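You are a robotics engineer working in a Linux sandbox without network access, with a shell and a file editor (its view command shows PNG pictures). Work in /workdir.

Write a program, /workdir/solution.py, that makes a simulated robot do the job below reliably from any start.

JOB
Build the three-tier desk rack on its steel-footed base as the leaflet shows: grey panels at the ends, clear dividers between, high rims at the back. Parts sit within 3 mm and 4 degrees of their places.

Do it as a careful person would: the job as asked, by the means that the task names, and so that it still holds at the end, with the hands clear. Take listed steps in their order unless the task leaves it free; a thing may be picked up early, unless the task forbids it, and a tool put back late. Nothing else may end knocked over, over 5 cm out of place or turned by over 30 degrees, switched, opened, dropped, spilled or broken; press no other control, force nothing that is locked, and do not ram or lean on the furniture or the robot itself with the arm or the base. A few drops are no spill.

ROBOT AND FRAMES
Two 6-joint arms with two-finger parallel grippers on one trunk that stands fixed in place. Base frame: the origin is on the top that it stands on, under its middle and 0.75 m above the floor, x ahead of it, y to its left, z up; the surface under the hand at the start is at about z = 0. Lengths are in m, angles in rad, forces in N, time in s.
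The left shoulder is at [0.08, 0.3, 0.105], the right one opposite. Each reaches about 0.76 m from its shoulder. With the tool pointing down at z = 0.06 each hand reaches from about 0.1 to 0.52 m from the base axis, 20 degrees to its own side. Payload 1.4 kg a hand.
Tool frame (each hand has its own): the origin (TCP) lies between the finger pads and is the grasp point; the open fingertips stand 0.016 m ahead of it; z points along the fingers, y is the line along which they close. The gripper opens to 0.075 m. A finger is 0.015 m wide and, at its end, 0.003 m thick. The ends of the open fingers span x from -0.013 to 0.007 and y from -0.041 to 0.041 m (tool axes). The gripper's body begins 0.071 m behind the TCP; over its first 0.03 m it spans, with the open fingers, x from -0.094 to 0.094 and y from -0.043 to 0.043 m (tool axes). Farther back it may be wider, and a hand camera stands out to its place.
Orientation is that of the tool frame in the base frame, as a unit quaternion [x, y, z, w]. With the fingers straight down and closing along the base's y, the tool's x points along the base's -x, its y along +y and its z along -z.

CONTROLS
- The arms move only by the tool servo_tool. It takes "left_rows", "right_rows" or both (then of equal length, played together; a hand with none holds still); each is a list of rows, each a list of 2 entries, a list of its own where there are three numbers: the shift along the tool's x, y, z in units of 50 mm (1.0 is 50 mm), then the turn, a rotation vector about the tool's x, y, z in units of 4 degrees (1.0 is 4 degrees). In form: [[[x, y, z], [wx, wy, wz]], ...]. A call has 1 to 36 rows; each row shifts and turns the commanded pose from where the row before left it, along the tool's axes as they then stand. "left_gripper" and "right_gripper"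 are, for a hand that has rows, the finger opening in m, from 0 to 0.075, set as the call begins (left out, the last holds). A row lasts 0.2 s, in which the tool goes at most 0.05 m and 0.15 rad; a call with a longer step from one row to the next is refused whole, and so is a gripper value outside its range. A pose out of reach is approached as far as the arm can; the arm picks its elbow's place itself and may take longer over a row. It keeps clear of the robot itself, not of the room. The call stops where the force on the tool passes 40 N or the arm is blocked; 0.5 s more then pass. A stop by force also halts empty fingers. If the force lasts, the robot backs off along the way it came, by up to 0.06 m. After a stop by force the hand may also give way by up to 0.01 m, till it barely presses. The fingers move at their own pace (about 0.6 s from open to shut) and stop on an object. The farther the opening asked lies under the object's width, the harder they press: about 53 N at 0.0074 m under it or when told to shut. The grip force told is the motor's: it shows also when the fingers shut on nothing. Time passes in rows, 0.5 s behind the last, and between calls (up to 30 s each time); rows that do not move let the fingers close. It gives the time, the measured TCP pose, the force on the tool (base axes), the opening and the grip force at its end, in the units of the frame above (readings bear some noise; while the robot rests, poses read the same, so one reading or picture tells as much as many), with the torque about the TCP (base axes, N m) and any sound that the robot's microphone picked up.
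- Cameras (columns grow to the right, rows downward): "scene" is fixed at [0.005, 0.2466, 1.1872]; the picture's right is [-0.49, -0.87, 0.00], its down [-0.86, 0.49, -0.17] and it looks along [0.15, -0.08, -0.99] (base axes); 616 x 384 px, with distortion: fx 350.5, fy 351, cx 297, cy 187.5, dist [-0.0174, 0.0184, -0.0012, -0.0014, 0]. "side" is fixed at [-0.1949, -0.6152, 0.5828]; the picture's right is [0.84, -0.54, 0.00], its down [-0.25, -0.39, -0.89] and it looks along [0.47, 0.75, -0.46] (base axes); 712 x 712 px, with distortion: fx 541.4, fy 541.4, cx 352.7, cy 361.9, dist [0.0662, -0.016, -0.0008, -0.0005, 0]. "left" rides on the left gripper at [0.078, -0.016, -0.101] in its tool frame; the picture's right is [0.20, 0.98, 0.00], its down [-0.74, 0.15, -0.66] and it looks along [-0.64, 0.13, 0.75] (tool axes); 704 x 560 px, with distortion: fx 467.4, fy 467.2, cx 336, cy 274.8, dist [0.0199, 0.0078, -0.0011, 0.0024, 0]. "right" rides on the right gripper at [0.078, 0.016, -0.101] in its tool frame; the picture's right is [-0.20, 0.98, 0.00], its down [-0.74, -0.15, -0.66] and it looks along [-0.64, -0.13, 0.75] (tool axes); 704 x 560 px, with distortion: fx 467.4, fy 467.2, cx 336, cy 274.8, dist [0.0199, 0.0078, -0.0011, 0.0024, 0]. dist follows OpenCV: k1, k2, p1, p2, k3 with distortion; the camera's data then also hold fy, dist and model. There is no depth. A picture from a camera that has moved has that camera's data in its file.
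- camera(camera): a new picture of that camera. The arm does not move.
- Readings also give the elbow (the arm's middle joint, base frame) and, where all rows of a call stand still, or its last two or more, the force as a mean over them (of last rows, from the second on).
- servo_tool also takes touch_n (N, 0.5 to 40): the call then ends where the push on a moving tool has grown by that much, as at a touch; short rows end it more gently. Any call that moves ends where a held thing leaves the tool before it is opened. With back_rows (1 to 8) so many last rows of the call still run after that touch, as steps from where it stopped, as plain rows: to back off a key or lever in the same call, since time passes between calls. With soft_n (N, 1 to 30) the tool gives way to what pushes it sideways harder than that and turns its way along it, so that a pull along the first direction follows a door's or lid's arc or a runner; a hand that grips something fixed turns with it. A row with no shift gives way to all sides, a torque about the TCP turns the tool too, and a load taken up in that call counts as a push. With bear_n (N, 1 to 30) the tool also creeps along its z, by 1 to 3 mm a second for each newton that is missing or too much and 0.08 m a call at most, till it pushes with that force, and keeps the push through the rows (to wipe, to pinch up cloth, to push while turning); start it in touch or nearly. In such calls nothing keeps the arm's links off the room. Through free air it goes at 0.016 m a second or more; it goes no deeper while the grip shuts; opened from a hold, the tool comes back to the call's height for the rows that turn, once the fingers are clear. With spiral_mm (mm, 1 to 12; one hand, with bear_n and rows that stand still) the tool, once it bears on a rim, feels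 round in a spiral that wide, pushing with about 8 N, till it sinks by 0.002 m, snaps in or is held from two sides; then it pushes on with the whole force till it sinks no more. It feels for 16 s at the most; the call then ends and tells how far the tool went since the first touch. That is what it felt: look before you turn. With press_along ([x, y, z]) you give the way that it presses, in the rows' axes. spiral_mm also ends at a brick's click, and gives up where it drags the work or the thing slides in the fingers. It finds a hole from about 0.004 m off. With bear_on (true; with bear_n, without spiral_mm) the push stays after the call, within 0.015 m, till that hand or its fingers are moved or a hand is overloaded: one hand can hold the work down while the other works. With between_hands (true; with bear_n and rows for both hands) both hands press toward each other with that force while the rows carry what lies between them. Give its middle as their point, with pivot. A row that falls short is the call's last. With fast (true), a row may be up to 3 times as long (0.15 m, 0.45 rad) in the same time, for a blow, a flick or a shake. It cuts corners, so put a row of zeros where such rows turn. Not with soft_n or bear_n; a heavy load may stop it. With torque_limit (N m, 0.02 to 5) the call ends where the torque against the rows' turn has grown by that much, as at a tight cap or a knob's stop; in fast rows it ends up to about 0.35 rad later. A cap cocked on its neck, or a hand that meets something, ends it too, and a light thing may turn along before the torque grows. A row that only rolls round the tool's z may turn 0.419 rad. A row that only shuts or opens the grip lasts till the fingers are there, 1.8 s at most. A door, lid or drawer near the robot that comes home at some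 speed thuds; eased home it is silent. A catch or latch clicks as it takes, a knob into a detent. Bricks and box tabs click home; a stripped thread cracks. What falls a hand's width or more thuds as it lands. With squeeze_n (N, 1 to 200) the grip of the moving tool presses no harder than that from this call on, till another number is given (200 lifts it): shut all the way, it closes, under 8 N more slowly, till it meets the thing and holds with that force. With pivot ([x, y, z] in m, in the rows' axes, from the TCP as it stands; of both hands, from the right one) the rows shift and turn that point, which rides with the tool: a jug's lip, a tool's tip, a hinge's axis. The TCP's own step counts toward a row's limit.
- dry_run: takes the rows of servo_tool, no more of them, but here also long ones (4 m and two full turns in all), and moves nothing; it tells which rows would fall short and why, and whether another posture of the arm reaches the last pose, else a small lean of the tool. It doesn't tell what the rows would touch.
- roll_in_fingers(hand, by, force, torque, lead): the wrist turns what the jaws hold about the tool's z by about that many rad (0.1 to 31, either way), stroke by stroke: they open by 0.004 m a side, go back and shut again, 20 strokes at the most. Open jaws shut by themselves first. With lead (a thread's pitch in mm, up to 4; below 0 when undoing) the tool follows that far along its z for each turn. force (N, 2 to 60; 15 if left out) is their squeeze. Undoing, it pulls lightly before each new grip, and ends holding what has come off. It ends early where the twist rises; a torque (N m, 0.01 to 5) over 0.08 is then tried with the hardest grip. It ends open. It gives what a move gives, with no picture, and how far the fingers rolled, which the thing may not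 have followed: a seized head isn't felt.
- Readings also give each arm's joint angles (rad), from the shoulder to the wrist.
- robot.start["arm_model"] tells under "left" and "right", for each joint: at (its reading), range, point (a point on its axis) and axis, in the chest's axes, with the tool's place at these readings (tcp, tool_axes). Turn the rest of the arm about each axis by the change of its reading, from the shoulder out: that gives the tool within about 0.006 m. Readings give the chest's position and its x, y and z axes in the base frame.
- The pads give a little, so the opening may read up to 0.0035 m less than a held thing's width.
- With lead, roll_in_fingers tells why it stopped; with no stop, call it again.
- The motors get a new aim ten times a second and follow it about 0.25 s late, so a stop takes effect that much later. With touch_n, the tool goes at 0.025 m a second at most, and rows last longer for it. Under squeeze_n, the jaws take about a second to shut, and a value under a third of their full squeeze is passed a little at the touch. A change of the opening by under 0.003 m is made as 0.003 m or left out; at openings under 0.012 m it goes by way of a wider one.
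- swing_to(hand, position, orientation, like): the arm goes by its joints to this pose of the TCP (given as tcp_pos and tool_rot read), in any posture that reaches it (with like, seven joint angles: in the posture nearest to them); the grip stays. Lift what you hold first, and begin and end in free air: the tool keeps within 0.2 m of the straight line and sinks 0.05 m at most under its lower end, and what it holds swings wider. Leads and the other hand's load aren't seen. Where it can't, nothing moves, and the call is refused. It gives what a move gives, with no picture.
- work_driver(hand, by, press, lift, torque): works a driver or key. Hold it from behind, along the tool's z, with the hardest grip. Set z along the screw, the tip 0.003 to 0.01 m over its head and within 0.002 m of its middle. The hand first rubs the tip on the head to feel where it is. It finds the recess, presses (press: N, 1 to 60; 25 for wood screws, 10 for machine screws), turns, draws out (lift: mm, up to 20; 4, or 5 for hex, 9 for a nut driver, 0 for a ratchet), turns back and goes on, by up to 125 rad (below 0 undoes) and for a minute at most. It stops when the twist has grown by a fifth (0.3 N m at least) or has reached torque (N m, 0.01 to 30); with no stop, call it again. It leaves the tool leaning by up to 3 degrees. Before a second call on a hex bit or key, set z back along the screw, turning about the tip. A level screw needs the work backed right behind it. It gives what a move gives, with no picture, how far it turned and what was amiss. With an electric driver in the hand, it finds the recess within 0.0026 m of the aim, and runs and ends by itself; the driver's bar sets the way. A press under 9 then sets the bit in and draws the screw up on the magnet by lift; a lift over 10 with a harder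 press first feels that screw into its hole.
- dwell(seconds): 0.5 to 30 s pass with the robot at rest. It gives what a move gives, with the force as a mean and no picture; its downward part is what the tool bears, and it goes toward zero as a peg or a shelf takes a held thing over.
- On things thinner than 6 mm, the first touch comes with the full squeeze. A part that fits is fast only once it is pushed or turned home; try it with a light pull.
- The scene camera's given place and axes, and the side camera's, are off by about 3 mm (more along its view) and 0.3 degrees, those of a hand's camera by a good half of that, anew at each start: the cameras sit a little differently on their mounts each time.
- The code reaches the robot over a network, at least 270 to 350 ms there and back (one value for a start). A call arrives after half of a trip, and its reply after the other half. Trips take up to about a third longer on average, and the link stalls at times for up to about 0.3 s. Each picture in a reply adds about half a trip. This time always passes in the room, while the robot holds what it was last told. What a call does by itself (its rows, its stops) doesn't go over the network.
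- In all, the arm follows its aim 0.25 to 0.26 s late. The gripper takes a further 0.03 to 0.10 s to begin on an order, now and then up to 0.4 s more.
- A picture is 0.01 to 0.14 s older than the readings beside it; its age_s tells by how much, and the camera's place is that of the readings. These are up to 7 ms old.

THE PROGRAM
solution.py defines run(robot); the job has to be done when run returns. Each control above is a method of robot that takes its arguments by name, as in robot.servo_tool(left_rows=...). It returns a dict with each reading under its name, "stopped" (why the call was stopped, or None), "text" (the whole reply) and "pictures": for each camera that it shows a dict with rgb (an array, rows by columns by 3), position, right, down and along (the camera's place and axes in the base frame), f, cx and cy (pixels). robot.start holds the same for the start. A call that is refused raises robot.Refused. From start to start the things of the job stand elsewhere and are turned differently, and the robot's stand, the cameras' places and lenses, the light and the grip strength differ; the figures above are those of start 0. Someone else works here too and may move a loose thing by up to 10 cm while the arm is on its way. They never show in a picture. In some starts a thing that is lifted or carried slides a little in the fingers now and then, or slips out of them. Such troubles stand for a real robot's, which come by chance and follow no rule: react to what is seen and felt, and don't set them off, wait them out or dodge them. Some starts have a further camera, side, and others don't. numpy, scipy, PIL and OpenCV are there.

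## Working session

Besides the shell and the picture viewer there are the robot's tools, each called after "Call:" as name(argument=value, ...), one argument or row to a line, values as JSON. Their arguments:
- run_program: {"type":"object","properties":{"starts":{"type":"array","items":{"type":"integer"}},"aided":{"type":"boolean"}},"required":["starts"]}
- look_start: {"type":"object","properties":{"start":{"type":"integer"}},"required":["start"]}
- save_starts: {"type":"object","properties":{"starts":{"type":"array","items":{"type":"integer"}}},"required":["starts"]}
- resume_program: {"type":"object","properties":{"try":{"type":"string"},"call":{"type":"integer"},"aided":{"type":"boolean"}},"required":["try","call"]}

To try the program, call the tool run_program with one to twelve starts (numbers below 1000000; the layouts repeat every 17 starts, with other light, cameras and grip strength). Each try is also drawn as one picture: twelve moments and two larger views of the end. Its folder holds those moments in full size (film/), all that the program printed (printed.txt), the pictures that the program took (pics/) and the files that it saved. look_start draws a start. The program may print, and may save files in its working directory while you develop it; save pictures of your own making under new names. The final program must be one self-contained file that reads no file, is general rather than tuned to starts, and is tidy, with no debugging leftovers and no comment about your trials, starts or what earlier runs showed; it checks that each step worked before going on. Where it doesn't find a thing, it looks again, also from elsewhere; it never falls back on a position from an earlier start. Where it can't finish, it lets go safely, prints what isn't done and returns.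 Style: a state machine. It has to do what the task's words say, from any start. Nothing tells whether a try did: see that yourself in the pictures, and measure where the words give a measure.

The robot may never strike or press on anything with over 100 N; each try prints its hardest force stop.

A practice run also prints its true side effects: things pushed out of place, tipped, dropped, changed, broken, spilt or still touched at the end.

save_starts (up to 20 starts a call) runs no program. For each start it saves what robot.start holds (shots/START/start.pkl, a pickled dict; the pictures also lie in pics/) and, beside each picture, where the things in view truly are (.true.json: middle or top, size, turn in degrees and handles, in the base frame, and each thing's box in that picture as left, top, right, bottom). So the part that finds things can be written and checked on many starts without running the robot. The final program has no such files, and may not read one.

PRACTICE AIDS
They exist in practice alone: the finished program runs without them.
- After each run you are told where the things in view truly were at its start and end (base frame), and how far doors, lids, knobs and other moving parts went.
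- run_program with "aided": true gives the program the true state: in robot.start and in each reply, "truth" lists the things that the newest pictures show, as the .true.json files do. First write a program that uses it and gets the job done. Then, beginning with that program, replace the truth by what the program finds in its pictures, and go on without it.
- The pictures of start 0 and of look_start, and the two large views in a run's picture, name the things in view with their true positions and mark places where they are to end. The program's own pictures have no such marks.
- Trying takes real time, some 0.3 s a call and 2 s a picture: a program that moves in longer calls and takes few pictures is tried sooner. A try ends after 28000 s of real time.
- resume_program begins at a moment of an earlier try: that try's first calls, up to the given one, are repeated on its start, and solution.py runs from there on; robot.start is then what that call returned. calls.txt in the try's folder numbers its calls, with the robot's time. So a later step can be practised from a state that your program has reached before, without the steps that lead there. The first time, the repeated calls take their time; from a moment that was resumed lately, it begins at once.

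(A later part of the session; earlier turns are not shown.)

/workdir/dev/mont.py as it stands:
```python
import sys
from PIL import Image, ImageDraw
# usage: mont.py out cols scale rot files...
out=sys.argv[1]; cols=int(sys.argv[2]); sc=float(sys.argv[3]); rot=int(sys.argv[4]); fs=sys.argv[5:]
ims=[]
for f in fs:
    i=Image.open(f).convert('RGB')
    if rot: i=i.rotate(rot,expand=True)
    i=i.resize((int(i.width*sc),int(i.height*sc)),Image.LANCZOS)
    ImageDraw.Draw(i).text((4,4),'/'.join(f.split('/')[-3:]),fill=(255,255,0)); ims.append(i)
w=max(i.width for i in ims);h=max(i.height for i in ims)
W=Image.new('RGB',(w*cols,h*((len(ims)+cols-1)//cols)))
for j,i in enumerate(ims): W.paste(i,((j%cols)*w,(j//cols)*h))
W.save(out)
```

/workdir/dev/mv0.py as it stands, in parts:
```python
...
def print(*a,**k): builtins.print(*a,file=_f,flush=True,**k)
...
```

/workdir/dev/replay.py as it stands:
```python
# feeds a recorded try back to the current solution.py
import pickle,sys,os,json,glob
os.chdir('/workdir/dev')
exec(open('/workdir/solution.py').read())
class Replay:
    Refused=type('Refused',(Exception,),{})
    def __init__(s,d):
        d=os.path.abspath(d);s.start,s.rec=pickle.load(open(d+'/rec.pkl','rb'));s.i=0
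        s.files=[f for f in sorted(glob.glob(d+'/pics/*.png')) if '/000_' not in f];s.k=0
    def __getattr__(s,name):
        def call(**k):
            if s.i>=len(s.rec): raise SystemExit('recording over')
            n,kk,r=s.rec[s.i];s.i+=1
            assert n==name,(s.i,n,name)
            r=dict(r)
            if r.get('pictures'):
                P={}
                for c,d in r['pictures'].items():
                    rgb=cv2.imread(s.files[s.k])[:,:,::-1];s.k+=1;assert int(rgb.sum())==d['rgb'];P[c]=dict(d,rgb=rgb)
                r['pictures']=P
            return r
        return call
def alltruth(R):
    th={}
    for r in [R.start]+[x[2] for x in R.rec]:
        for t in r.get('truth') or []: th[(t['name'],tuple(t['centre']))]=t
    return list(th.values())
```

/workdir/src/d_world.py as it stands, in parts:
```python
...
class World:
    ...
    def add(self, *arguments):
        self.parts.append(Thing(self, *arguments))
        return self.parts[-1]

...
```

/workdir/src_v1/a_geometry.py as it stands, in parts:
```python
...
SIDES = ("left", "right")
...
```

View /workdir/runs/012_start54/film.png

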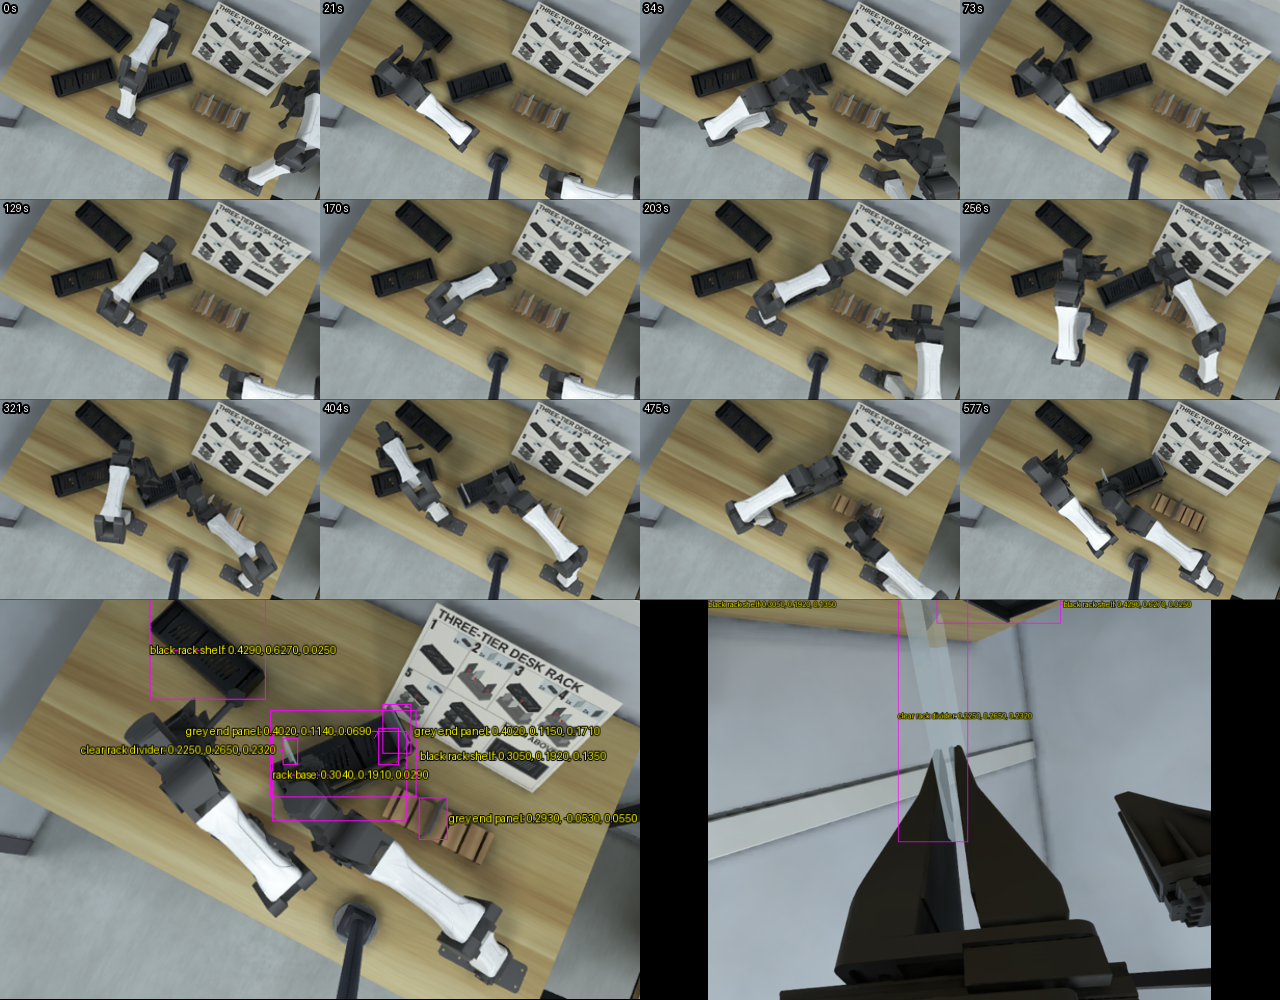

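```bash
cd /workdir; python - <<'E'
from PIL import Image
i=Image.open('runs/012_start54/film/11_577s.png'); print(i.size)
w,h=i.size
i.crop((int(w*.15),int(h*.25),int(w*.85),h)).resize((int(w*.7*3),int(h*.75*3)),Image.LANCZOS).save('view/m.png')
E
grep -h "leant\|would meet" runs/0*/log.txt | sed 's/#[0-9]* //' | cut -c1-60,100-220 | sort | uniq -c | sort -rn | head; grep -c leant runs/0*/log.txt | grep -v ":0"; ls runs/012_start54/pics | head -9
```

```text
(640, 400)
      5    servo_tool | right hand out of reach, approached as far auld meet the robot's body; short by 0.006 m and 0.0 rad)
      3    servo_tool | right hand out of reach, approached as far auld meet the robot's body; short by 0.006 m and 0.017 rad)
      2    swing_to | the left forearm leant on something, up to 7 N
      2    servo_tool | right hand out of reach, approached as far auld meet the robot's body; short by 0.005 m and 0.0 rad)
      2    servo_tool | right hand out of reach, approached as far auld meet the robot's body; short by 0.004 m and 0.0 rad)
      1    servo_tool | right hand out of reach, approached as far auld meet the robot's body; short by 0.003 m and 0.0 rad)
      1    servo_tool | left hand out of reach, approached as far asld meet the other arm; short by 0.014 m and 0.07 rad) the left forearm leant on something, up to 8 N
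      1    servo_tool | left hand out of reach, approached as far asld meet the other arm; short by 0.014 m and 0.07 rad) the left forearm leant on something, up to 7 N
      1    servo_tool | left hand out of reach, approached as far asld meet the other arm; short by 0.004 m and 0.017 rad) the left forearm leant on something, up to 7 N
runs/012_start54/log.txt:5
000_left.json
000_left.png
000_right.json
000_right.png
000_scene.json
000_scene.png
000_side.json
000_side.png
010_scene.json
```

View /workdir/view/m.png

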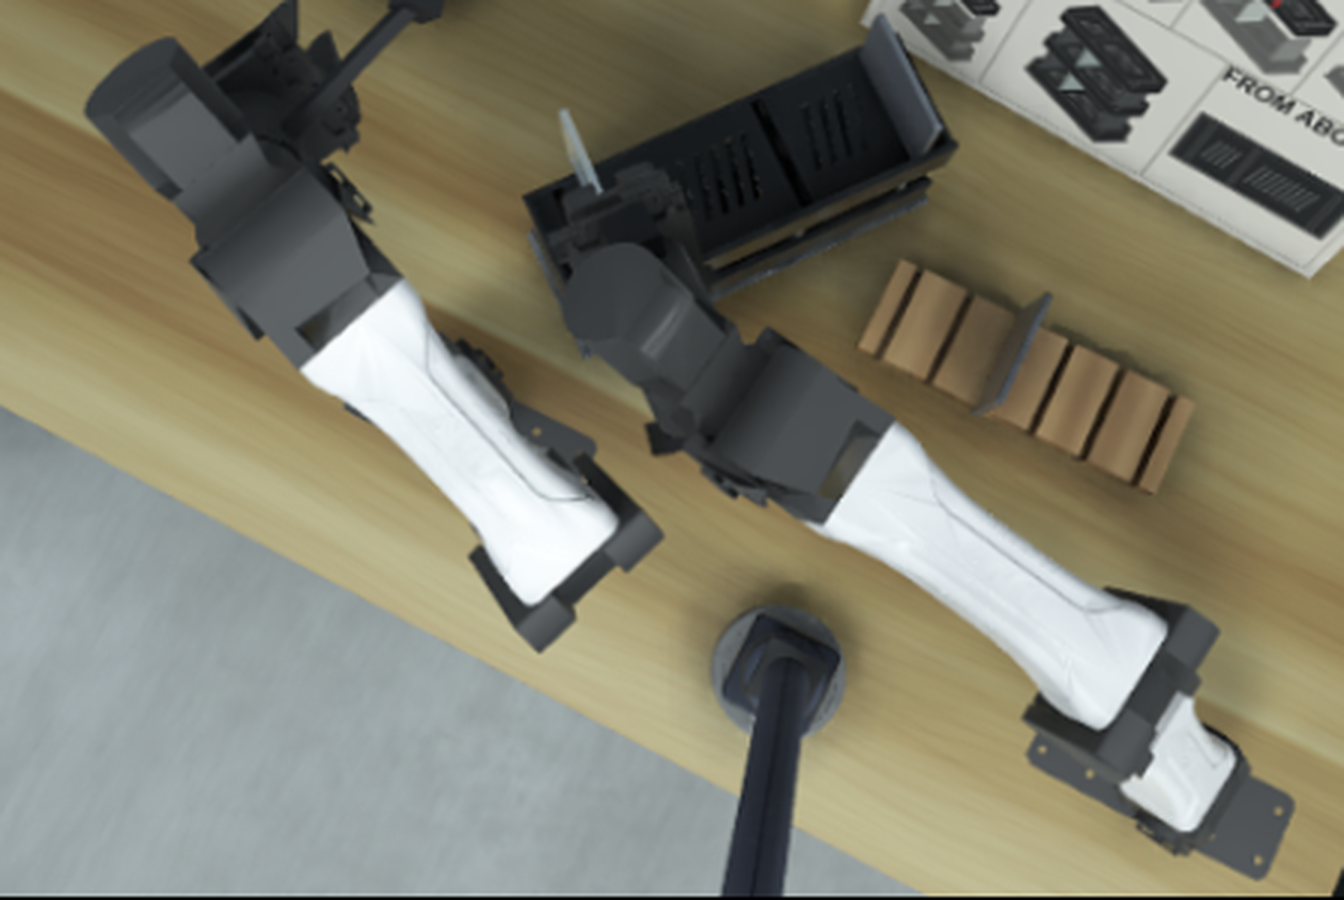

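```bash
cd /workdir; cat > dev/t35.py <<'E'
exec(open('/workdir/dev/replay.py').read())
R=Replay('/workdir/runs/012_start54')
for i in range(188,197):
    n,k,r=R.rec[i]
    print(i+1,n,[ (s, r.get(s+'_joint angles'), r.get(s+'_contact_force'), r.get(s+'_elbow')) for s in SIDES])
print(R.rec[192][2]['text'])
E
python dev/t35.py; tail -n 8 runs/012_start54/calls.txt
```

```text
189 servo_tool [('left', [-0.703, -0.606, 0.0, 1.649, 1.379, 1.412, 1.656], [1.8, -0.1, 3.0], [-0.0389, 0.2159, 0.3222]), ('right', [1.077, -0.552, 0.0, 2.37, 0.674, 2.452, 0.761], [-0.8, 0.3, -3.2], [0.0039, -0.4038, 0.33])]
190 servo_tool [('left', [-0.703, -0.606, 0.0, 1.649, 1.379, 1.412, 1.658], [0.9, -0.1, 2.5], [-0.0389, 0.2159, 0.3222]), ('right', [1.443, 0.571, 0.0, 0.796, 0.808, 2.046, 0.298], [0.3, -5.0, -3.7], [0.081, -0.1389, 0.327])]
191 camera [('left', None, None, None), ('right', None, None, None)]
192 camera [('left', None, None, None), ('right', None, None, None)]
193 servo_tool [('left', [-1.089, -0.616, 0.0, 1.655, 1.368, 1.389, 1.67], [4.0, -3.0, 3.1], [-0.0021, 0.1831, 0.32]), ('right', [1.412, 0.574, 0.0, 0.794, 0.799, 2.04, 0.298], [1.5, -6.2, -3.7], [0.0858, -0.1389, 0.3269])]
194 swing_to [('left', [-1.082, -0.618, 0.0, 1.655, 1.368, 1.389, 1.672], [1.7, -2.7, -0.8], [-0.0021, 0.1831, 0.32]), ('right', [1.41, 0.574, 0.0, 0.794, 0.799, 2.04, 0.298], [2.7, -5.9, -3.1], [0.0858, -0.1389, 0.3269])]
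195 servo_tool [('left', [-1.086, -0.616, 0.0, 1.655, 1.37, 1.388, 1.669], [4.0, -3.8, -1.6], [-0.002, 0.1829, 0.3211]), ('right', [1.41, 0.574, 0.0, 0.794, 0.799, 2.04, 0.298], [2.5, -5.9, -3.8], [0.0858, -0.1389, 0.3269])]
196 swing_to [('left', [-1.082, -0.618, 0.0, 1.655, 1.368, 1.391, 1.669], [0.3, -0.7, -0.2], [-0.0019, 0.183, 0.3202]), ('right', [1.41, 0.574, 0.0, 0.794, 0.799, 2.04, 0.298], [1.6, -6.4, -3.5], [0.0858, -0.1389, 0.3269])]
197 servo_tool [('left', [-1.087, -0.616, 0.0, 1.655, 1.37, 1.389, 1.667], [5.4, -4.6, -1.9], [-0.002, 0.1832, 0.3209]), ('right', [1.41, 0.574, 0.0, 0.792, 0.799, 2.04, 0.298], [2.5, -4.5, -2.2], [0.0858, -0.1389, 0.3269])]
time_s: 572.1
left_tcp_pos: [0.2203, 0.4479, 0.329]
left_tool_rot: [0.906, -0.209, 0.183, -0.319]
left_contact_force: [4.0, -3.0, 3.1]
left_wrist_torque: [-0.03, 0.09, 0.01]
left_width: 0.0277
left_grasp_force: 0.0
left_joint angles: [-1.089, -0.616, 0.0, 1.655, 1.368, 1.389, 1.67]
left_elbow: [-0.0021, 0.1831, 0.32]
left hand out of reach, approached as far as the arm can: row 5 (row 5: the arm would meet the other arm; short by 0.004 m and 0.017 rad)
right_tcp_pos: [0.2114, 0.2389, 0.2716]
right_tool_rot: [-0.362, 0.787, 0.208, 0.454]
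right_contact_force: [1.5, -6.2, -3.7]
right_wrist_torque: [-0.03, 0.02, -0.05]
right_width: 0.005
right_grasp_force: 57.3
right_joint angles: [1.412, 0.574, 0.0, 0.794, 0.799, 2.04, 0.298]
right_elbow: [0.0858, -0.1389, 0.3269]
left joints allow a turn about the tool's z of: [0.0, -0.349]
the left forearm leant on something, up to 7 N
chest position: [-0.0, -0.0001, 0.1049]
chest axes: [[1.0, 0.0, 0.0], [0.0, 1.0, 0.0], [0.0, 0.0, 1.0]]
190 567.2 s servo_tool
191 567.5 s camera
192 568.6 s camera
193 572.1 s servo_tool
194 573.2 s swing_to
195 574.5 s servo_tool
196 575.6 s swing_to
197 576.8 s servo_tool
```

```bash
cd /workdir; for s in 2 56; do echo "--- $s"; grep -v " fit " runs/012_start$s/log.txt | grep -B9 -A7 "left the tool" | grep -v "^--\|TROUBLE the left" | cut -c1-230 | head -70; done
```

```text
--- 2
== choose  #131 t428 real 1482
#### move shelf by left lean 20 grip [0.    0.049 0.046] q 0.29 to [0.332 0.249 0.11 ] 155 on base
== approach  #131 t428 real 1482
   #132 t436 l n13 at [0.2304 0.7234 0.1159] miss [  1.7   1.4  -0.4 |  0.41  0.22 -0.55] dq [-4  2 -1 -8  5 -7] F [-0.5, -3.9, -1.0] w 0.0281
   -> rel [-25.6  -0.8 -64.4 |  0.12 -0.47  0.35] doubt [0.8 0.8 1.1] true ([0.184, 0.707, 0.025], -76.0, 0, 'est', [0.181, 0.71, 0.024])
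   #134 t440 l n6 at [0.2275 0.7197 0.0728] miss [ -1.5  -2.0  -0.4 | -0.36  0.19  0.02] dq [ 1 -3  6  4  1 -1] F [2.3, 5.6, 0.3] w 0.0281
   -> rel [ -7.1   2.3 -24.8 | -0.37  0.22  0.05] doubt [0.7 0.8 1. ] true ([0.184, 0.707, 0.025], -76.0, 0, 'est', [0.181, 0.71, 0.024])
   #136 t443 l n4 at [0.2281 0.722  0.047 ] miss [ -0.2   0.1   0.7 | -0.36  0.12  0.17] dq [  1   6 -14  15   0   3] F [-0.9, -0.5, 1.9] w 0.0281
== grasp  #136 t443 real 1496
   #138 servo_tool | stopped in row 13 (left hand): the held thing left the tool; the commanded pose is now the measured one
== recover  #138 t449 real 1503
   #141 t455 l n8 at [0.2298 0.7236 0.1631] miss [  0.6  -0.6   2.8 |  0.39 -0.25  0.19] dq [-1 -8  3 -2  0  5] F [-3.4, -6.8, -4.5] w 0.0281
   viewpoint left ['base'] cost 0.40 [-0.22 -0.3   2.16  1.14  0.07 -1.8 ] 0.4s
   viewpoint right ['base'] cost 0.51 [ 1.24  0.74  0.9   1.02 -0.13 -0.08] 0.5s
   #142 t464 l n16 at [0.308 0.302 0.11 ] miss [ -1.1   1.7   0.5 |  0.00 -0.30  0.49] dq [ 5 -9  5 -1  2  4] F [2.9, 0.8, 2.8] w 0.0281
   viewpoint left ['shelf'] cost 0.27 [ 1.57  0.05  1.77  0.9  -0.53  1.66] 0.4s
   viewpoint right ['shelf'] cost 11.11 [0.82 0.8  0.79 0.68 0.25 0.18] 0.0s
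   #228 t716 l n6 at [0.2873 0.2258 0.2163] miss [  2.7  -0.0   0.4 |  0.20 -0.61 -0.24] dq [ -1   2   0 -11   4  -5] F [2.4, -1.1, 2.9] w 0.0278
   -> off [  4.5   2.4   1.0 | -0.01 -0.05  0.16] doubt [0.8 1.1 0.7] in hand  true ([-0.9, -0.4, 0.0], 'yaw', 0.0, 'tilt', 0)
== approach  #229 t716 real 1864
   #230 t724 l n6 at [0.3092 0.2045 0.2279] miss [ -0.9  -0.7   0.5 | -0.22  0.19  0.24] dq [-1  0 -3  4 -3  6] F [-3.8, 1.4, -4.0] w 0.0278
   -> rel [-23.3  -0.5 -67.0 |  0.03  0.12 -0.34] doubt [0.7 0.7 0.9] true ([0.334, 0.247, 0.135], 155.0, 0, 'est', [0.331, 0.249, 0.136])
   #232 t729 l n6 at [0.3107 0.2042 0.1826] miss [  0.5  -0.9  -2.1 | -0.05  0.31 -0.36] dq [-1  5  3 -4 -5 -5] F [2.7, 0.0, 3.4] w 0.0278
   -> rel [ -9.4  -0.6 -22.5 |  0.31  0.27  0.37] doubt [0.6 0.7 0.8] true ([0.334, 0.247, 0.135], 155.0, 0, 'est', [0.331, 0.249, 0.136])
   #234 t733 l n4 at [0.3092 0.2048 0.1576] miss [ -0.9  -0.1  -0.1 | -0.02  0.02 -0.21] dq [-1 -3  3  0 -1 -2] F [2.7, -1.0, 3.4] w 0.0278
== grasp  #234 t733 real 1884
   #236 servo_tool | stopped in row 8 (left hand): the held thing left the tool; the commanded pose is now the measured one
== recover  #236 t739 real 1890
   #239 t744 l n7 at [0.311  0.2045 0.242 ] miss [  0.0   0.4   1.3 | -0.09 -0.22  0.12] dq [ 1 -2 -4  1  0  1] F [-3.4, -0.6, -3.5] w 0.0281
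   viewpoint left ['base'] cost 0.74 [ 0.66  0.52  1.87  1.45 -0.9   1.41] 0.2s
   viewpoint right ['base'] cost 0.60 [0.66 0.75 0.86 1.16 0.67 1.13] 0.5s
   #240 t748 r n9 at [0.3971 0.0673 0.133 ] miss [ -7.1  -5.1   1.2 |  0.31  0.38 -0.74] dq [ -1 -59  99 -49   3 -18] F [-7.2, -4.3, -2.9] w 0.0281
   viewpoint left ['shelf'] cost 0.28 [-0.36 -0.08  1.42  1.45 -0.04 -0.07] 0.3s
   viewpoint right ['shelf'] cost 0.59 [0.7  0.42 1.05 0.94 0.6  0.72] 0.4s
--- 56
#### move shelf by left lean 20 grip [0.    0.049 0.046] q 0.16 to [0.242 0.038 0.11 ] 133 on base
== approach  #127 t415 real 1479
   #128 t421 l n12 at [0.4368 0.3691 0.0777] miss [  3.8  -1.4  -0.8 |  0.22 -0.35 -0.48] dq [-7  8 -9 -5  3 -2] F [-5.5, -2.2, -1.5] w 0.0277
   -> rel [ -9.6   6.2 -29.3 | -0.23  0.33  0.45] doubt [0.9 0.9 1.1] true ([0.482, 0.365, 0.025], 87.0, 0, 'est', [0.48, 0.366, 0.025])
   #130 t424 l n2 at [0.4287 0.3689 0.0723] miss [ -2.6   0.5  -1.2 | -0.02  0.24  0.12] dq [ 2 -5 13 -3  1  0] F [6.1, 0.5, 1.4] w 0.0277
   -> rel [ -8.0  -2.4 -23.4 |  0.43  0.11 -0.37] doubt [0.9 0.8 1.1] true ([0.482, 0.365, 0.025], 87.0, 0, 'est', [0.48, 0.365, 0.024])
   #132 t428 l n4 at [0.4314 0.3689 0.049 ] miss [  0.3   0.9   2.5 |  0.04 -0.24  0.18] dq [ 2 -4 -4  4  0  1] F [-0.1, -0.1, 1.7] w 0.0277
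   #133 t429 l n2 at [0.4306 0.3687 0.0455] miss [ -0.6   0.5  -1.0 |  0.19  0.14  0.12] dq [ 0  0  4 -3  4  3] F [-1.3, -0.7, 1.4] w 0.0277
== grasp  #133 t429 real 1495
   #135 servo_tool | stopped in row 8 (left hand): the held thing left the tool; the commanded pose is now the measured one
== recover  #135 t434 real 1501
   #138 t439 l n7 at [0.4344 0.3693 0.114 ] miss [ -0.2   0.1  -2.6 |  0.01 -0.04  0.04] dq [  0  -3  14 -12   0   0] F [-4.5, -1.5, -2.8] w 0.0279
   viewpoint left ['base'] cost 0.38 [-0.39  0.03  1.91  1.31 -0.72 -1.51] 0.4s
   viewpoint right ['base'] cost 0.41 [ 0.92  0.17  1.47  1.36  0.2  -0.09] 0.5s
   route left corners 3 gaps [16. 46.] goal [-0.39  0.03  1.91  1.31 -0.72 -1.51] 0.2s
   #139 t444 l n11 at [0.257  0.1383 0.1079] miss [ -2.1   1.2  -1.6 |  0.16  0.11  0.09] dq [ 0 -7 13 -5  2  2] F [4.2, 0.3, 1.5] w 0.0279
   viewpoint left ['shelf'] cost 0.38 [ 0.07  0.1   1.48  1.28  0.14 -0.43] 0.4s
```

```bash
cd /workdir; cat > dev/t35.py <<'E'
exec(open('/workdir/dev/replay.py').read())
for st,calls in ((2,(137,138,139,140,235,236,237,238)),(56,(134,135,136,137))):
  R=Replay('/workdir/runs/012_start%d'%st)
  for i in calls:
    n,k,r=R.rec[i-1]
    print(st,i,n,len(k.get('left_rows',[])),r['time_s'],r['left_tcp_pos'],r['left_width'],r['left_grasp_force'],r['left_contact_force'],r['left_wrist_torque'],[l for l in r['text'].split('\n') if not l.startswith(('time','left','right','chest'))])
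  print([ (r['left_width'],r['left_grasp_force']) for n,k,r in R.rec if n=='servo_tool' and k.get('left_gripper')==0][:12])
E
python dev/t35.py; grep -v " fit " runs/012_start2/log.txt | sed -n '/== recover  #138/,/== grasp  #234/p' | grep -v "viewpoint\|chart" | cut -c1-200 | sed -n '1,12p;45,200p'
```

```text
2 137 servo_tool 5 445.3 [0.225, 0.7311, 0.0563] 0.0057 54.3 [1.8, 0.9, 4.0] [-0.23, 0.02, -0.1] []
2 138 servo_tool 14 449.2 [0.2293, 0.7314, 0.1303] 0.0 39.2 [0.2, -0.6, 0.7] [0.0, 0.02, 0.0] ['stopped in row 13 (left hand): the held thing left the tool; the commanded pose is now the measured one']
2 139 swing_to 0 450.3 [0.2293, 0.7314, 0.1303] 0.0 39.8 [-0.2, 0.5, -0.5] [-0.02, 0.0, -0.02] []
2 140 servo_tool 3 452.0 [0.229, 0.7315, 0.1303] 0.0281 0.1 [0.1, 0.0, 1.1] [0.0, 0.01, -0.03] []
2 235 servo_tool 5 735.5 [0.3118, 0.1994, 0.1613] 0.0057 54.4 [2.6, -0.4, 2.5] [0.05, 0.16, -0.06] []
2 236 servo_tool 14 738.6 [0.3149, 0.2008, 0.2098] 0.0 41.7 [-0.2, -0.2, 0.2] [0.03, 0.0, 0.03] ['stopped in row 8 (left hand): the held thing left the tool; the commanded pose is now the measured one']
2 237 swing_to 0 739.7 [0.3148, 0.2005, 0.2099] 0.0 41.0 [0.2, 0.3, 0.7] [0.01, -0.01, -0.04] []
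2 238 servo_tool 3 741.4 [0.3147, 0.2004, 0.2099] 0.0281 0.1 [0.6, 1.1, 0.5] [0.01, -0.02, -0.01] []
[(0.006, 53.5), (0.006, 54.1), (0.006, 54.1), (0.006, 53.7), (0.006, 53.5), (0.006, 54.2), (0.0052, 54.4), (0.0052, 54.0), (0.0052, 53.8), (0.0052, 53.7), (0.0052, 54.0), (0.0052, 53.7)]
56 134 servo_tool 5 431.1 [0.4346, 0.3667, 0.0469] 0.0057 55.3 [0.8, -0.4, 4.5] [0.22, 0.07, 0.02] []
56 135 servo_tool 8 434.0 [0.4381, 0.3668, 0.0845] 0.0 41.8 [0.3, 0.4, -0.3] [0.0, -0.02, -0.01] ['stopped in row 8 (left hand): the held thing left the tool; the commanded pose is now the measured one']
56 136 swing_to 0 435.0 [0.4382, 0.3666, 0.0844] 0.0 42.0 [0.8, -0.3, 0.1] [0.01, -0.01, -0.01] []
56 137 servo_tool 3 436.7 [0.4384, 0.3665, 0.0844] 0.0279 0.1 [1.0, -0.5, 1.0] [-0.01, 0.02, 0.03] []
[(0.0059, 55.7), (0.0059, 55.0), (0.0059, 54.9), (0.0059, 55.3), (0.0059, 54.8), (0.0059, 55.0), (0.0057, 55.3), (0.0, 41.8), (0.0057, 54.5), (0.0057, 55.5), (0.0057, 54.7), (0.0057, 55.4)]
== recover  #138 t449 real 1503
   #141 t455 l n8 at [0.2298 0.7236 0.1631] miss [  0.6  -0.6   2.8 |  0.39 -0.25  0.19] dq [-1 -8  3 -2  0  5] F [-3.4, -6.8, -4.5] w 0.0281
   #142 t464 l n16 at [0.308 0.302 0.11 ] miss [ -1.1   1.7   0.5 |  0.00 -0.30  0.49] dq [ 5 -9  5 -1  2  4] F [2.9, 0.8, 2.8] w 0.0281
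   route left corners 3 gaps [39. 65.] goal [ 1.57  0.05  1.77  0.9  -0.53  1.66] 0.1s
   #145 t479 l n22 at [0.1862 0.6698 0.1926] miss [  0.0   2.2   5.1 |  1.11  0.04  0.06] dq [-1 -5 -8 -6  1  1] F [0.6, -2.1, -0.8] w 0.0281
   -> rel [ 12.7  54.7 -83.4 | 26.90 28.53 -78.28] doubt [ 6.7 10.3 10.3] true None
   #147 t488 l n11 at [0.1498 0.5799 0.175 ] miss [  0.5  -0.3  -2.6 | -0.61  0.08 -0.15] dq [ 1  6  1  2 -6  0] F [1.1, 3.3, 0.8] w 0.0281
   -> rel [ 91.7 112.3 -95.3 | -9.76 -19.93 74.77] doubt [ 6.6 10.5 10.4] true None
!! TROUBLE the shelf is not where it should be
== recover  #148 t488 real 1546
== survey  #148 t488 real 1546
   #149 t496 l n11 at [0.2101 0.4689 0.327 ] miss [ -0.7  -1.1  -2.3 | -0.02  0.31 -0.31] dq [  3  -5   9   0  -2 -10] F [1.7, 0.2, -2.9] w 0.0281
   -> off [323.0 -359.0 -41.7 |  0.48  0.17 130.54] doubt [2.  2.8 2.9] in hand [  0.1  -0.1   0.1 | -0.08  0.20 -0.00] true ([320.7, -361.3, -42.0], 'yaw', 130.0, 'tilt', 1)
   #181 t597 l n30 at [0.309  0.2083 0.2233] miss [ -1.9   3.6  -3.3 |  0.24  0.72  0.10] dq [11 -4 15  2 -3 -9] F [3.7, 1.0, 0.2] w 0.0057
== align  #181 t597 real 1682
   -> off [  1.3  -2.8  66.6 |  0.53 -0.76 -0.45] doubt [1.7 1.1 1.1] in hand [  0.2  -0.2   0.0 |  0.06  0.28 -0.05] true ([2.2, -2.3, 66.0], 'yaw', 0.0, 'tilt', 1)
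   #183 t601 l n7 at [0.3079 0.2042 0.1687] miss [ -0.6  -0.1  -1.7 |  0.26  0.22 -0.27] dq [-3  2  5 -1  2 -3] F [3.9, 0.6, -0.1] w 0.0057
   -> off [  1.2   1.1  12.1 | -0.03 -0.51  0.12] doubt [1.6 0.7 1. ] in hand [  0.2  -0.2  -0.2 |  0.21  0.34 -0.08] true ([1.8, 0.8, 11.0], 'yaw', 0.0, 'tilt', 0)
   #185 t605 l n2 at [0.3078 0.2046 0.1696] miss [ -0.8   0.1  -0.2 | -0.05  0.13  0.22] dq [ 0 -1  2  2  0  4] F [3.2, -1.1, -0.6] w 0.0057
   #186 t606 l n2 at [0.308  0.2049 0.1696] miss [ -0.6   0.2  -0.1 |  0.26  0.05  0.05] dq [-3  0  0  2  5  2] F [3.2, -0.1, -0.4] w 0.0057
   -> off [  0.1   1.0  13.5 |  0.15 -0.21 -0.05] doubt [1.2 0.7 1.1] in hand [  0.3  -0.3  -0.9 |  0.89  0.46 -0.15] true ([1.8, 0.8, 12.0], 'yaw', 0.0, 'tilt', 1)
== seat  #187 t606 real 1699
   #188 t610 l n5 at [0.3074 0.205  0.1586] miss [ -1.0  -0.2   1.1 |  0.01  0.02 -0.44] dq [-2 -2 -3  5 -2 -5] F [3.8, -1.5, 1.3] w 0.0057
   #189 t613 l n4 at [0.3065 0.2054 0.1571] miss [ -0.9   0.3   6.6 | -0.08 -0.67 -0.06] dq [ -2 -11 -16  15   3   0] F [2.3, -1.6, 6.3] w 0.0057
   -> off [  1.9   0.5   1.8 | -0.42 -0.36 -0.38] doubt [1.2 0.6 1.1] in hand [  0.2  -0.3  -1.0 |  0.78  1.38 -0.20] true ([3.6, -0.5, 1.0], 'yaw', 0.0, 'tilt', 1)
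   #191 t617 l n6 at [0.308  0.2049 0.1568] miss [  1.6  -0.6  13.6 | -0.95 -2.41 -0.01] dq [  0 -29 -23   7   0   0] F [1.4, -0.8, 8.2] w 0.0057
   -> off [ 18.3   6.3   1.9 | -0.82 -0.45  0.05] doubt [5.8 0.9 1.1] in hand [  0.1  -0.4  -1.4 |  0.86  4.08 -0.18] true ([1.3, -0.5, 1.0], 'yaw', 0.0, 'tilt', 1)
== release  #192 t617 real 1717
   #195 t626 l n13 at [0.3108 0.2042 0.2298] miss [  2.0  -0.6   2.6 | -0.30 -0.64 -0.05] dq [ 1  0 -8 -4 -2 -2] F [-3.1, -0.5, -2.8] w 0.0278
== check  #195 t626 real 1726
   -> off [ 18.4   4.6   1.4 | -0.27 -0.03  0.18] doubt [0.9 1.  1. ] in hand  true ([-0.9, -0.4, 0.0], 'yaw', 0.0, 'tilt', 0)
   #197 t635 l n10 at [0.2692 0.2637 0.2144] miss [  2.4   1.1   1.2 |  0.47 -0.74  0.14] dq [ -2  -1  -1 -14   5   3] F [1.0, -0.6, 2.6] w 0.0278
   -> off [ 18.5   4.6   1.0 | -0.21  0.06  0.24] doubt [0.7 0.8 0.7] in hand  true ([-0.9, -0.4, 0.0], 'yaw', 0.0, 'tilt', 0)
== approach  #198 t635 real 1746
   #199 t643 l n9 at [0.3115 0.2052 0.2275] miss [  0.9   0.1   0.4 | -0.09 -0.24  0.19] dq [ 1 -1  0 -4  1  2] F [-2.1, 2.2, -4.0] w 0.0278
   -> rel [-24.7   0.8 -66.6 | -0.34 -0.39 -0.09] doubt [0.7 0.7 0.9] true ([0.334, 0.247, 0.135], 155.0, 0, 'est', [0.332, 0.249, 0.135])
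   #201 t648 l n6 at [0.3112 0.2055 0.1833] miss [  0.6   0.4  -1.0 |  0.13  0.36 -0.03] dq [ 3  7 -3  3 -1 -3] F [3.3, 0.0, 3.5] w 0.0278
   -> rel [ -9.4   0.9 -23.2 | -0.33  0.45  0.29] doubt [0.6 0.7 0.8] true ([0.334, 0.247, 0.135], 155.0, 0, 'est', [0.331, 0.249, 0.136])
   #203 t653 l n4 at [0.3096 0.2052 0.1574] miss [ -0.8   0.2  -0.1 |  0.07  0.28 -0.08] dq [ 0  1 -2  5 -1 -1] F [3.7, -0.2, 2.4] w 0.0278
== grasp  #203 t653 real 1764
   #205 t659 l n13 at [0.3072 0.2065 0.2265] miss [ -1.7   1.2  -0.8 |  0.10  0.43  0.08] dq [ 3 -1  4  6 -1 -1] F [-2.8, 1.4, -6.5] w 0.0057
== carry  #205 t659 real 1770
   -> off [ 21.1   3.2  72.6 | -0.55 -0.46 -0.01] doubt [1.1 0.9 1.1] in hand [ -0.5  -0.1   0.1 |  0.20  0.07 -0.01] true ([2.7, -1.0, 69.0], 'yaw', 0.0, 'tilt', 1)
   #207 t662 l n3 at [0.3274 0.2015 0.2244] miss [ -0.1  -0.1  -1.9 | -0.09  0.46  0.08] dq [ 2  4  4  0 -4  1] F [-4.0, -0.3, -5.6] w 0.0057
== align  #207 t662 real 1777
   -> off [-15.8  -2.4  67.4 |  0.68 -0.46 -0.19] doubt [1.5 1.  1.1] in hand [ -0.4  -0.1  -0.1 |  0.22  0.11 -0.03] true ([-18.0, -4.0, 65.0], 'yaw', 0.0, 'tilt', 1)
   #210 t676 r n28 at [0.1782 0.0484 0.2855] miss [ -4.5   9.7   7.0 |  1.66 -1.41 -0.49] dq [ 34   8 -21 -19 -38 -25] F [-0.7, -3.4, -3.1] w 0.0281
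   -> off [-18.9  -2.7  67.6 |  0.81 -0.05 -0.03] doubt [0.8 1.  1. ] in hand [ -2.1  -0.1   0.1 |  0.19 -0.34 -0.19] true ([-18.9, -4.4, 66.0], 'yaw', 0.0, 'tilt', 1)
   #212 t680 l n6 at [0.308  0.206  0.1867] miss [ -0.9   0.6  -1.1 |  0.02  0.52  0.23] dq [ 3  3  1  5 -2  2] F [4.4, 0.1, 1.2] w 0.0057
   #213 t682 l n2 at [0.3067 0.2054 0.1868] miss [ -2.2   0.2  -1.0 |  0.05  0.08 -0.02] dq [-3 -8 10 -1  1  2] F [3.1, 0.7, -0.3] w 0.0057
   #214 t683 l n2 at [0.3094 0.2048 0.1875] miss [  0.5  -0.3  -0.1 | -0.24  0.08  0.06] dq [ 3  2 -1 -1 -5  0] F [-2.9, 1.9, -6.3] w 0.0057
   -> off [  1.7   1.5  31.4 |  1.10 -0.47 -0.38] doubt [1.  0.8 1.1] in hand [ -0.3  -0.4  -1.1 |  1.44  0.21 -0.05] true ([-0.0, 0.0, 30.0], 'yaw', 0.0, 'tilt', 0)
   -> off [  0.3   0.7  31.1 |  0.10  0.14 -0.07] doubt [0.8 0.9 1. ] in hand [ -0.9  -0.4   0.3 |  0.41 -0.41  0.00] true ([-0.0, 0.0, 30.0], 'yaw', 0.0, 'tilt', 0)
   #217 t690 l n3 at [0.3089 0.2053 0.1688] miss [ -1.0   0.1  -1.6 |  0.24  0.19 -0.10] dq [-3 -1  6 -1  3  0] F [4.1, 0.6, 0.5] w 0.0057
   #218 t691 l n2 at [0.31   0.2049 0.1695] miss [  0.2  -0.1  -0.7 | -0.00 -0.01  0.00] dq [ 0  0  3 -3  0  0] F [0.5, 1.4, -4.5] w 0.0057
   -> off [  0.9   0.9  13.7 |  0.41 -0.74 -0.25] doubt [0.9 0.7 1.1] in hand [ -0.3  -0.5  -1.0 |  1.02  0.23 -0.08] true ([-0.5, -1.3, 12.0], 'yaw', 0.0, 'tilt', 0)
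   -> off [ -0.2   0.3  13.1 | -0.31 -0.10 -0.04] doubt [0.7 0.9 1. ] in hand [ -0.6  -0.5   0.3 |  0.28 -0.40 -0.04] true ([-0.9, -0.4, 12.0], 'yaw', 0.0, 'tilt', 0)
== seat  #220 t691 real 1829
   #221 t697 l n5 at [0.3096 0.205  0.1583] miss [ -0.2   0.1   0.1 | -0.03 -0.09  0.01] dq [ 0 -2  2 -1  0  0] F [3.7, -1.6, 0.7] w 0.0057
   #222 t700 l n4 at [0.3064 0.2063 0.1577] miss [ -3.2   1.2   6.5 | -0.13 -0.34  0.00] dq [  0 -15 -13  22   0   0] F [2.8, -0.9, 6.5] w 0.0057
   -> off [  4.1   0.8   1.3 | -0.09 -0.36 -0.08] doubt [0.8 0.6 1. ] in hand [ -0.3  -0.5  -0.5 |  0.52  0.33 -0.07] true ([3.6, -0.5, 0.0], 'yaw', 0.0, 'tilt', 0)
== release  #223 t700 real 1840
   #226 t708 l n13 at [0.3072 0.2064 0.2292] miss [  0.9   0.2   1.5 | -0.09 -0.66 -0.31] dq [ 1 -5  0 -6  0 -6] F [-4.1, 0.1, -4.1] w 0.0278
== check  #226 t708 real 1849
   -> off [  4.3   2.6   1.3 |  0.06 -0.09  0.18] doubt [1.6 1.8 1.1] in hand  true ([-0.9, -0.4, 0.0], 'yaw', 0.0, 'tilt', 0)
   #228 t716 l n6 at [0.2873 0.2258 0.2163] miss [  2.7  -0.0   0.4 |  0.20 -0.61 -0.24] dq [ -1   2   0 -11   4  -5] F [2.4, -1.1, 2.9] w 0.0278
   -> off [  4.5   2.4   1.0 | -0.01 -0.05  0.16] doubt [0.8 1.1 0.7] in hand  true ([-0.9, -0.4, 0.0], 'yaw', 0.0, 'tilt', 0)
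== approach  #229 t716 real 1864
   #230 t724 l n6 at [0.3092 0.2045 0.2279] miss [ -0.9  -0.7   0.5 | -0.22  0.19  0.24] dq [-1  0 -3  4 -3  6] F [-3.8, 1.4, -4.0] w 0.0278
   -> rel [-23.3  -0.5 -67.0 |  0.03  0.12 -0.34] doubt [0.7 0.7 0.9] true ([0.334, 0.247, 0.135], 155.0, 0, 'est', [0.331, 0.249, 0.136])
   #232 t729 l n6 at [0.3107 0.2042 0.1826] miss [  0.5  -0.9  -2.1 | -0.05  0.31 -0.36] dq [-1  5  3 -4 -5 -5] F [2.7, 0.0, 3.4] w 0.0278
   -> rel [ -9.4  -0.6 -22.5 |  0.31  0.27  0.37] doubt [0.6 0.7 0.8] true ([0.334, 0.247, 0.135], 155.0, 0, 'est', [0.331, 0.249, 0.136])
   #234 t733 l n4 at [0.3092 0.2048 0.1576] miss [ -0.9  -0.1  -0.1 | -0.02  0.02 -0.21] dq [-1 -3  3  0 -1 -2] F [2.7, -1.0, 3.4] w 0.0278
== grasp  #234 t733 real 1884
```

```bash
cd /workdir; cat > dev/t35.py <<'E'
exec(open('/workdir/dev/replay.py').read())
for st,a,b in ((2,130,260),(56,125,175)):
  R=Replay('/workdir/runs/012_start%d'%st); seen=set()
  for i,(n,k,r) in enumerate(R.rec):
    if a<=i+1<=b:
      for t in r.get('truth') or []:
        key=(t['name'],tuple(np.round(t['centre'],2)),round(t['yaw']/3),t.get('tilt'))
        if 'shelf' in t['name'] and key not in seen and (i<178 or i>234): seen.add(key); print(st,i+1,t['centre'],t['yaw'],t.get('tilt'))
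E
python dev/t35.py; grep " fit " runs/012_start2/log.txt | grep "#14[68] \|#19[0-2] " | cut -c1-150;  python dev/mont.py view/m.png 3 0.75 0 runs/012_start2/ov/{146,148,190,192,196,241}*.jpg
```

```text
2 130 [0.184, 0.707, 0.025] -76.0 0
2 130 [0.544, 0.551, 0.025] -142.0 0
2 138 [0.193, 0.71, 0.025] -75.0 0
2 236 [0.337, 0.247, 0.143] 151.0 0
56 125 [0.185, 0.385, 0.025] -91.0 0
56 125 [0.482, 0.365, 0.025] 87.0 0
56 135 [0.485, 0.364, 0.025] 85.0 0
56 151 [0.184, 0.383, 0.091] -91.0 1
56 154 [0.242, 0.038, 0.181] 133.0 1
56 156 [0.245, 0.036, 0.148] 133.0 0
56 158 [0.243, 0.036, 0.136] 133.0 0
   #146 fit left  shelf      x1 score 0.00 sup    0/   0 d [  0.0   0.0   0.0 |  0.00  0.00 -0.00] 0.0s
   #146 fit left  base       x4 score 0.00 sup    0/   0 d [ -0.0   0.0   0.0 | -0.00  0.00  0.00] 0.0s
   #146 fit left  holder     x4 score 0.00 sup    0/   0 d [  0.0   0.0   0.0 |  0.00 -0.00 -0.00] 0.0s
   #146 fit left  leaflet    x1 score 0.00 sup    0/   0 d [  0.0   0.0   0.0 | -0.00  0.00  0.00] 0.0s
   #146 fit left  shelf      x1 score 0.28 sup  397/1376 d [-12.6  -5.6  -3.7 |  3.30  4.40  2.26] 0.7s
   #146 fit left  shelf      x1 score 0.27 sup  356/1376 d [ 26.4  -7.1  -7.9 | -1.50 -4.85  0.22] 0.6s
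   #148 fit left  shelf      x1 score 0.61 sup   17/  24 d [  0.0   0.4   0.1 |  0.02  0.01 -0.03] 0.7s
   #148 fit left  base       x4 score 0.00 sup    0/   0 d [  0.0   0.0  -0.0 | -0.00 -0.00  0.00] 0.0s
   #148 fit left  holder     x4 score 0.00 sup    0/   0 d [  0.0  -0.0  -0.0 | -0.00  0.00 -0.00] 0.0s
   #148 fit left  leaflet    x1 score 0.00 sup    0/   0 d [  0.0   0.0   0.0 |  0.00 -0.00  0.00] 0.0s
   #148 fit left  shelf      x1 score 0.15 sup  186/1213 d [  0.3   1.7  -0.9 | -0.10 -0.57 -0.86] 1.4s
   #148 fit left  shelf      x1 score 0.15 sup  188/1213 d [  0.4   1.8  -0.9 | -0.03 -0.58 -0.89] 1.3s
   #190 fit left  shelf      x1 score 0.00 sup    0/   0 d [ -0.0  -0.0   0.0 | -0.00 -0.00  0.00] 0.0s
   #190 fit left  base       x4 score 0.71 sup   78/ 104 d [ -0.1  -0.2   0.0 |  0.02  0.01 -0.06] 0.4s
   #190 fit left  base       x4 score 0.71 sup   78/ 104 d [ -0.6  -0.2   0.0 |  0.02  0.01 -0.08] 0.3s
   #190 fit left  holder     x4 score 0.77 sup   75/  92 d [  0.1   0.4   0.3 |  0.05 -0.05  0.06] 0.1s
   #190 fit left  leaflet    x1 score 0.85 sup   41/  43 d [  0.1   0.4  -0.3 | -0.01  0.01  0.01] 0.0s
   #190 fit left  base       x1 score 0.71 sup   78/ 105 d [ -0.0  -0.0  -0.0 |  0.02 -0.00 -0.04] 0.0s
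   #190 fit left  base       x1 score 0.71 sup   78/ 105 d [ -0.2  -0.1  -0.0 |  0.01  0.00 -0.08] 0.2s
   #190 fit left  shelf      x1 score 0.71 sup  428/ 593 d [  0.9   0.1   0.3 | -0.13 -0.95  0.14] 0.2s
   #190 fit left  shelf      x1 score 0.71 sup  429/ 593 d [  1.0   0.1   0.3 | -0.15 -0.98  0.16] 0.3s
   #192 fit left  shelf      x1 score 0.00 sup    0/   0 d [ -0.0   0.0   0.0 | -0.00  0.00 -0.00] 0.0s
   #192 fit left  base       x4 score 0.71 sup   80/ 139 d [ -0.1  -0.2  -0.0 |  0.05 -0.02  0.02] 0.4s
   #192 fit left  base       x4 score 0.74 sup   78/ 139 d [-13.0  -5.1   0.8 |  0.84  0.24 -0.39] 0.3s
   #192 fit left  holder     x4 score 0.73 sup   65/  83 d [ -1.7  -0.7  -1.4 | -0.19  0.16  0.04] 0.1s
   #192 fit left  leaflet    x1 score 0.86 sup   43/  44 d [  0.3  -0.4   0.1 |  0.01  0.01 -0.06] 0.0s
   #192 fit left  base       x1 score 0.70 sup   72/  97 d [ -5.0  -0.2   0.0 |  0.40  0.00 -0.07] 0.0s
   #192 fit left  base       x1 score 0.70 sup   73/  97 d [-12.7  -0.3   0.1 |  0.39 -0.00 -0.09] 0.2s
   #192 fit left  shelf      x1 score 0.69 sup  451/ 597 d [  2.2   0.4   0.5 |  0.05 -2.61 -0.01] 0.2s
   #192 fit left  shelf      x1 score 0.73 sup  452/ 597 d [  2.3   0.5   0.6 |  0.05 -2.69 -0.04] 0.3s
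```

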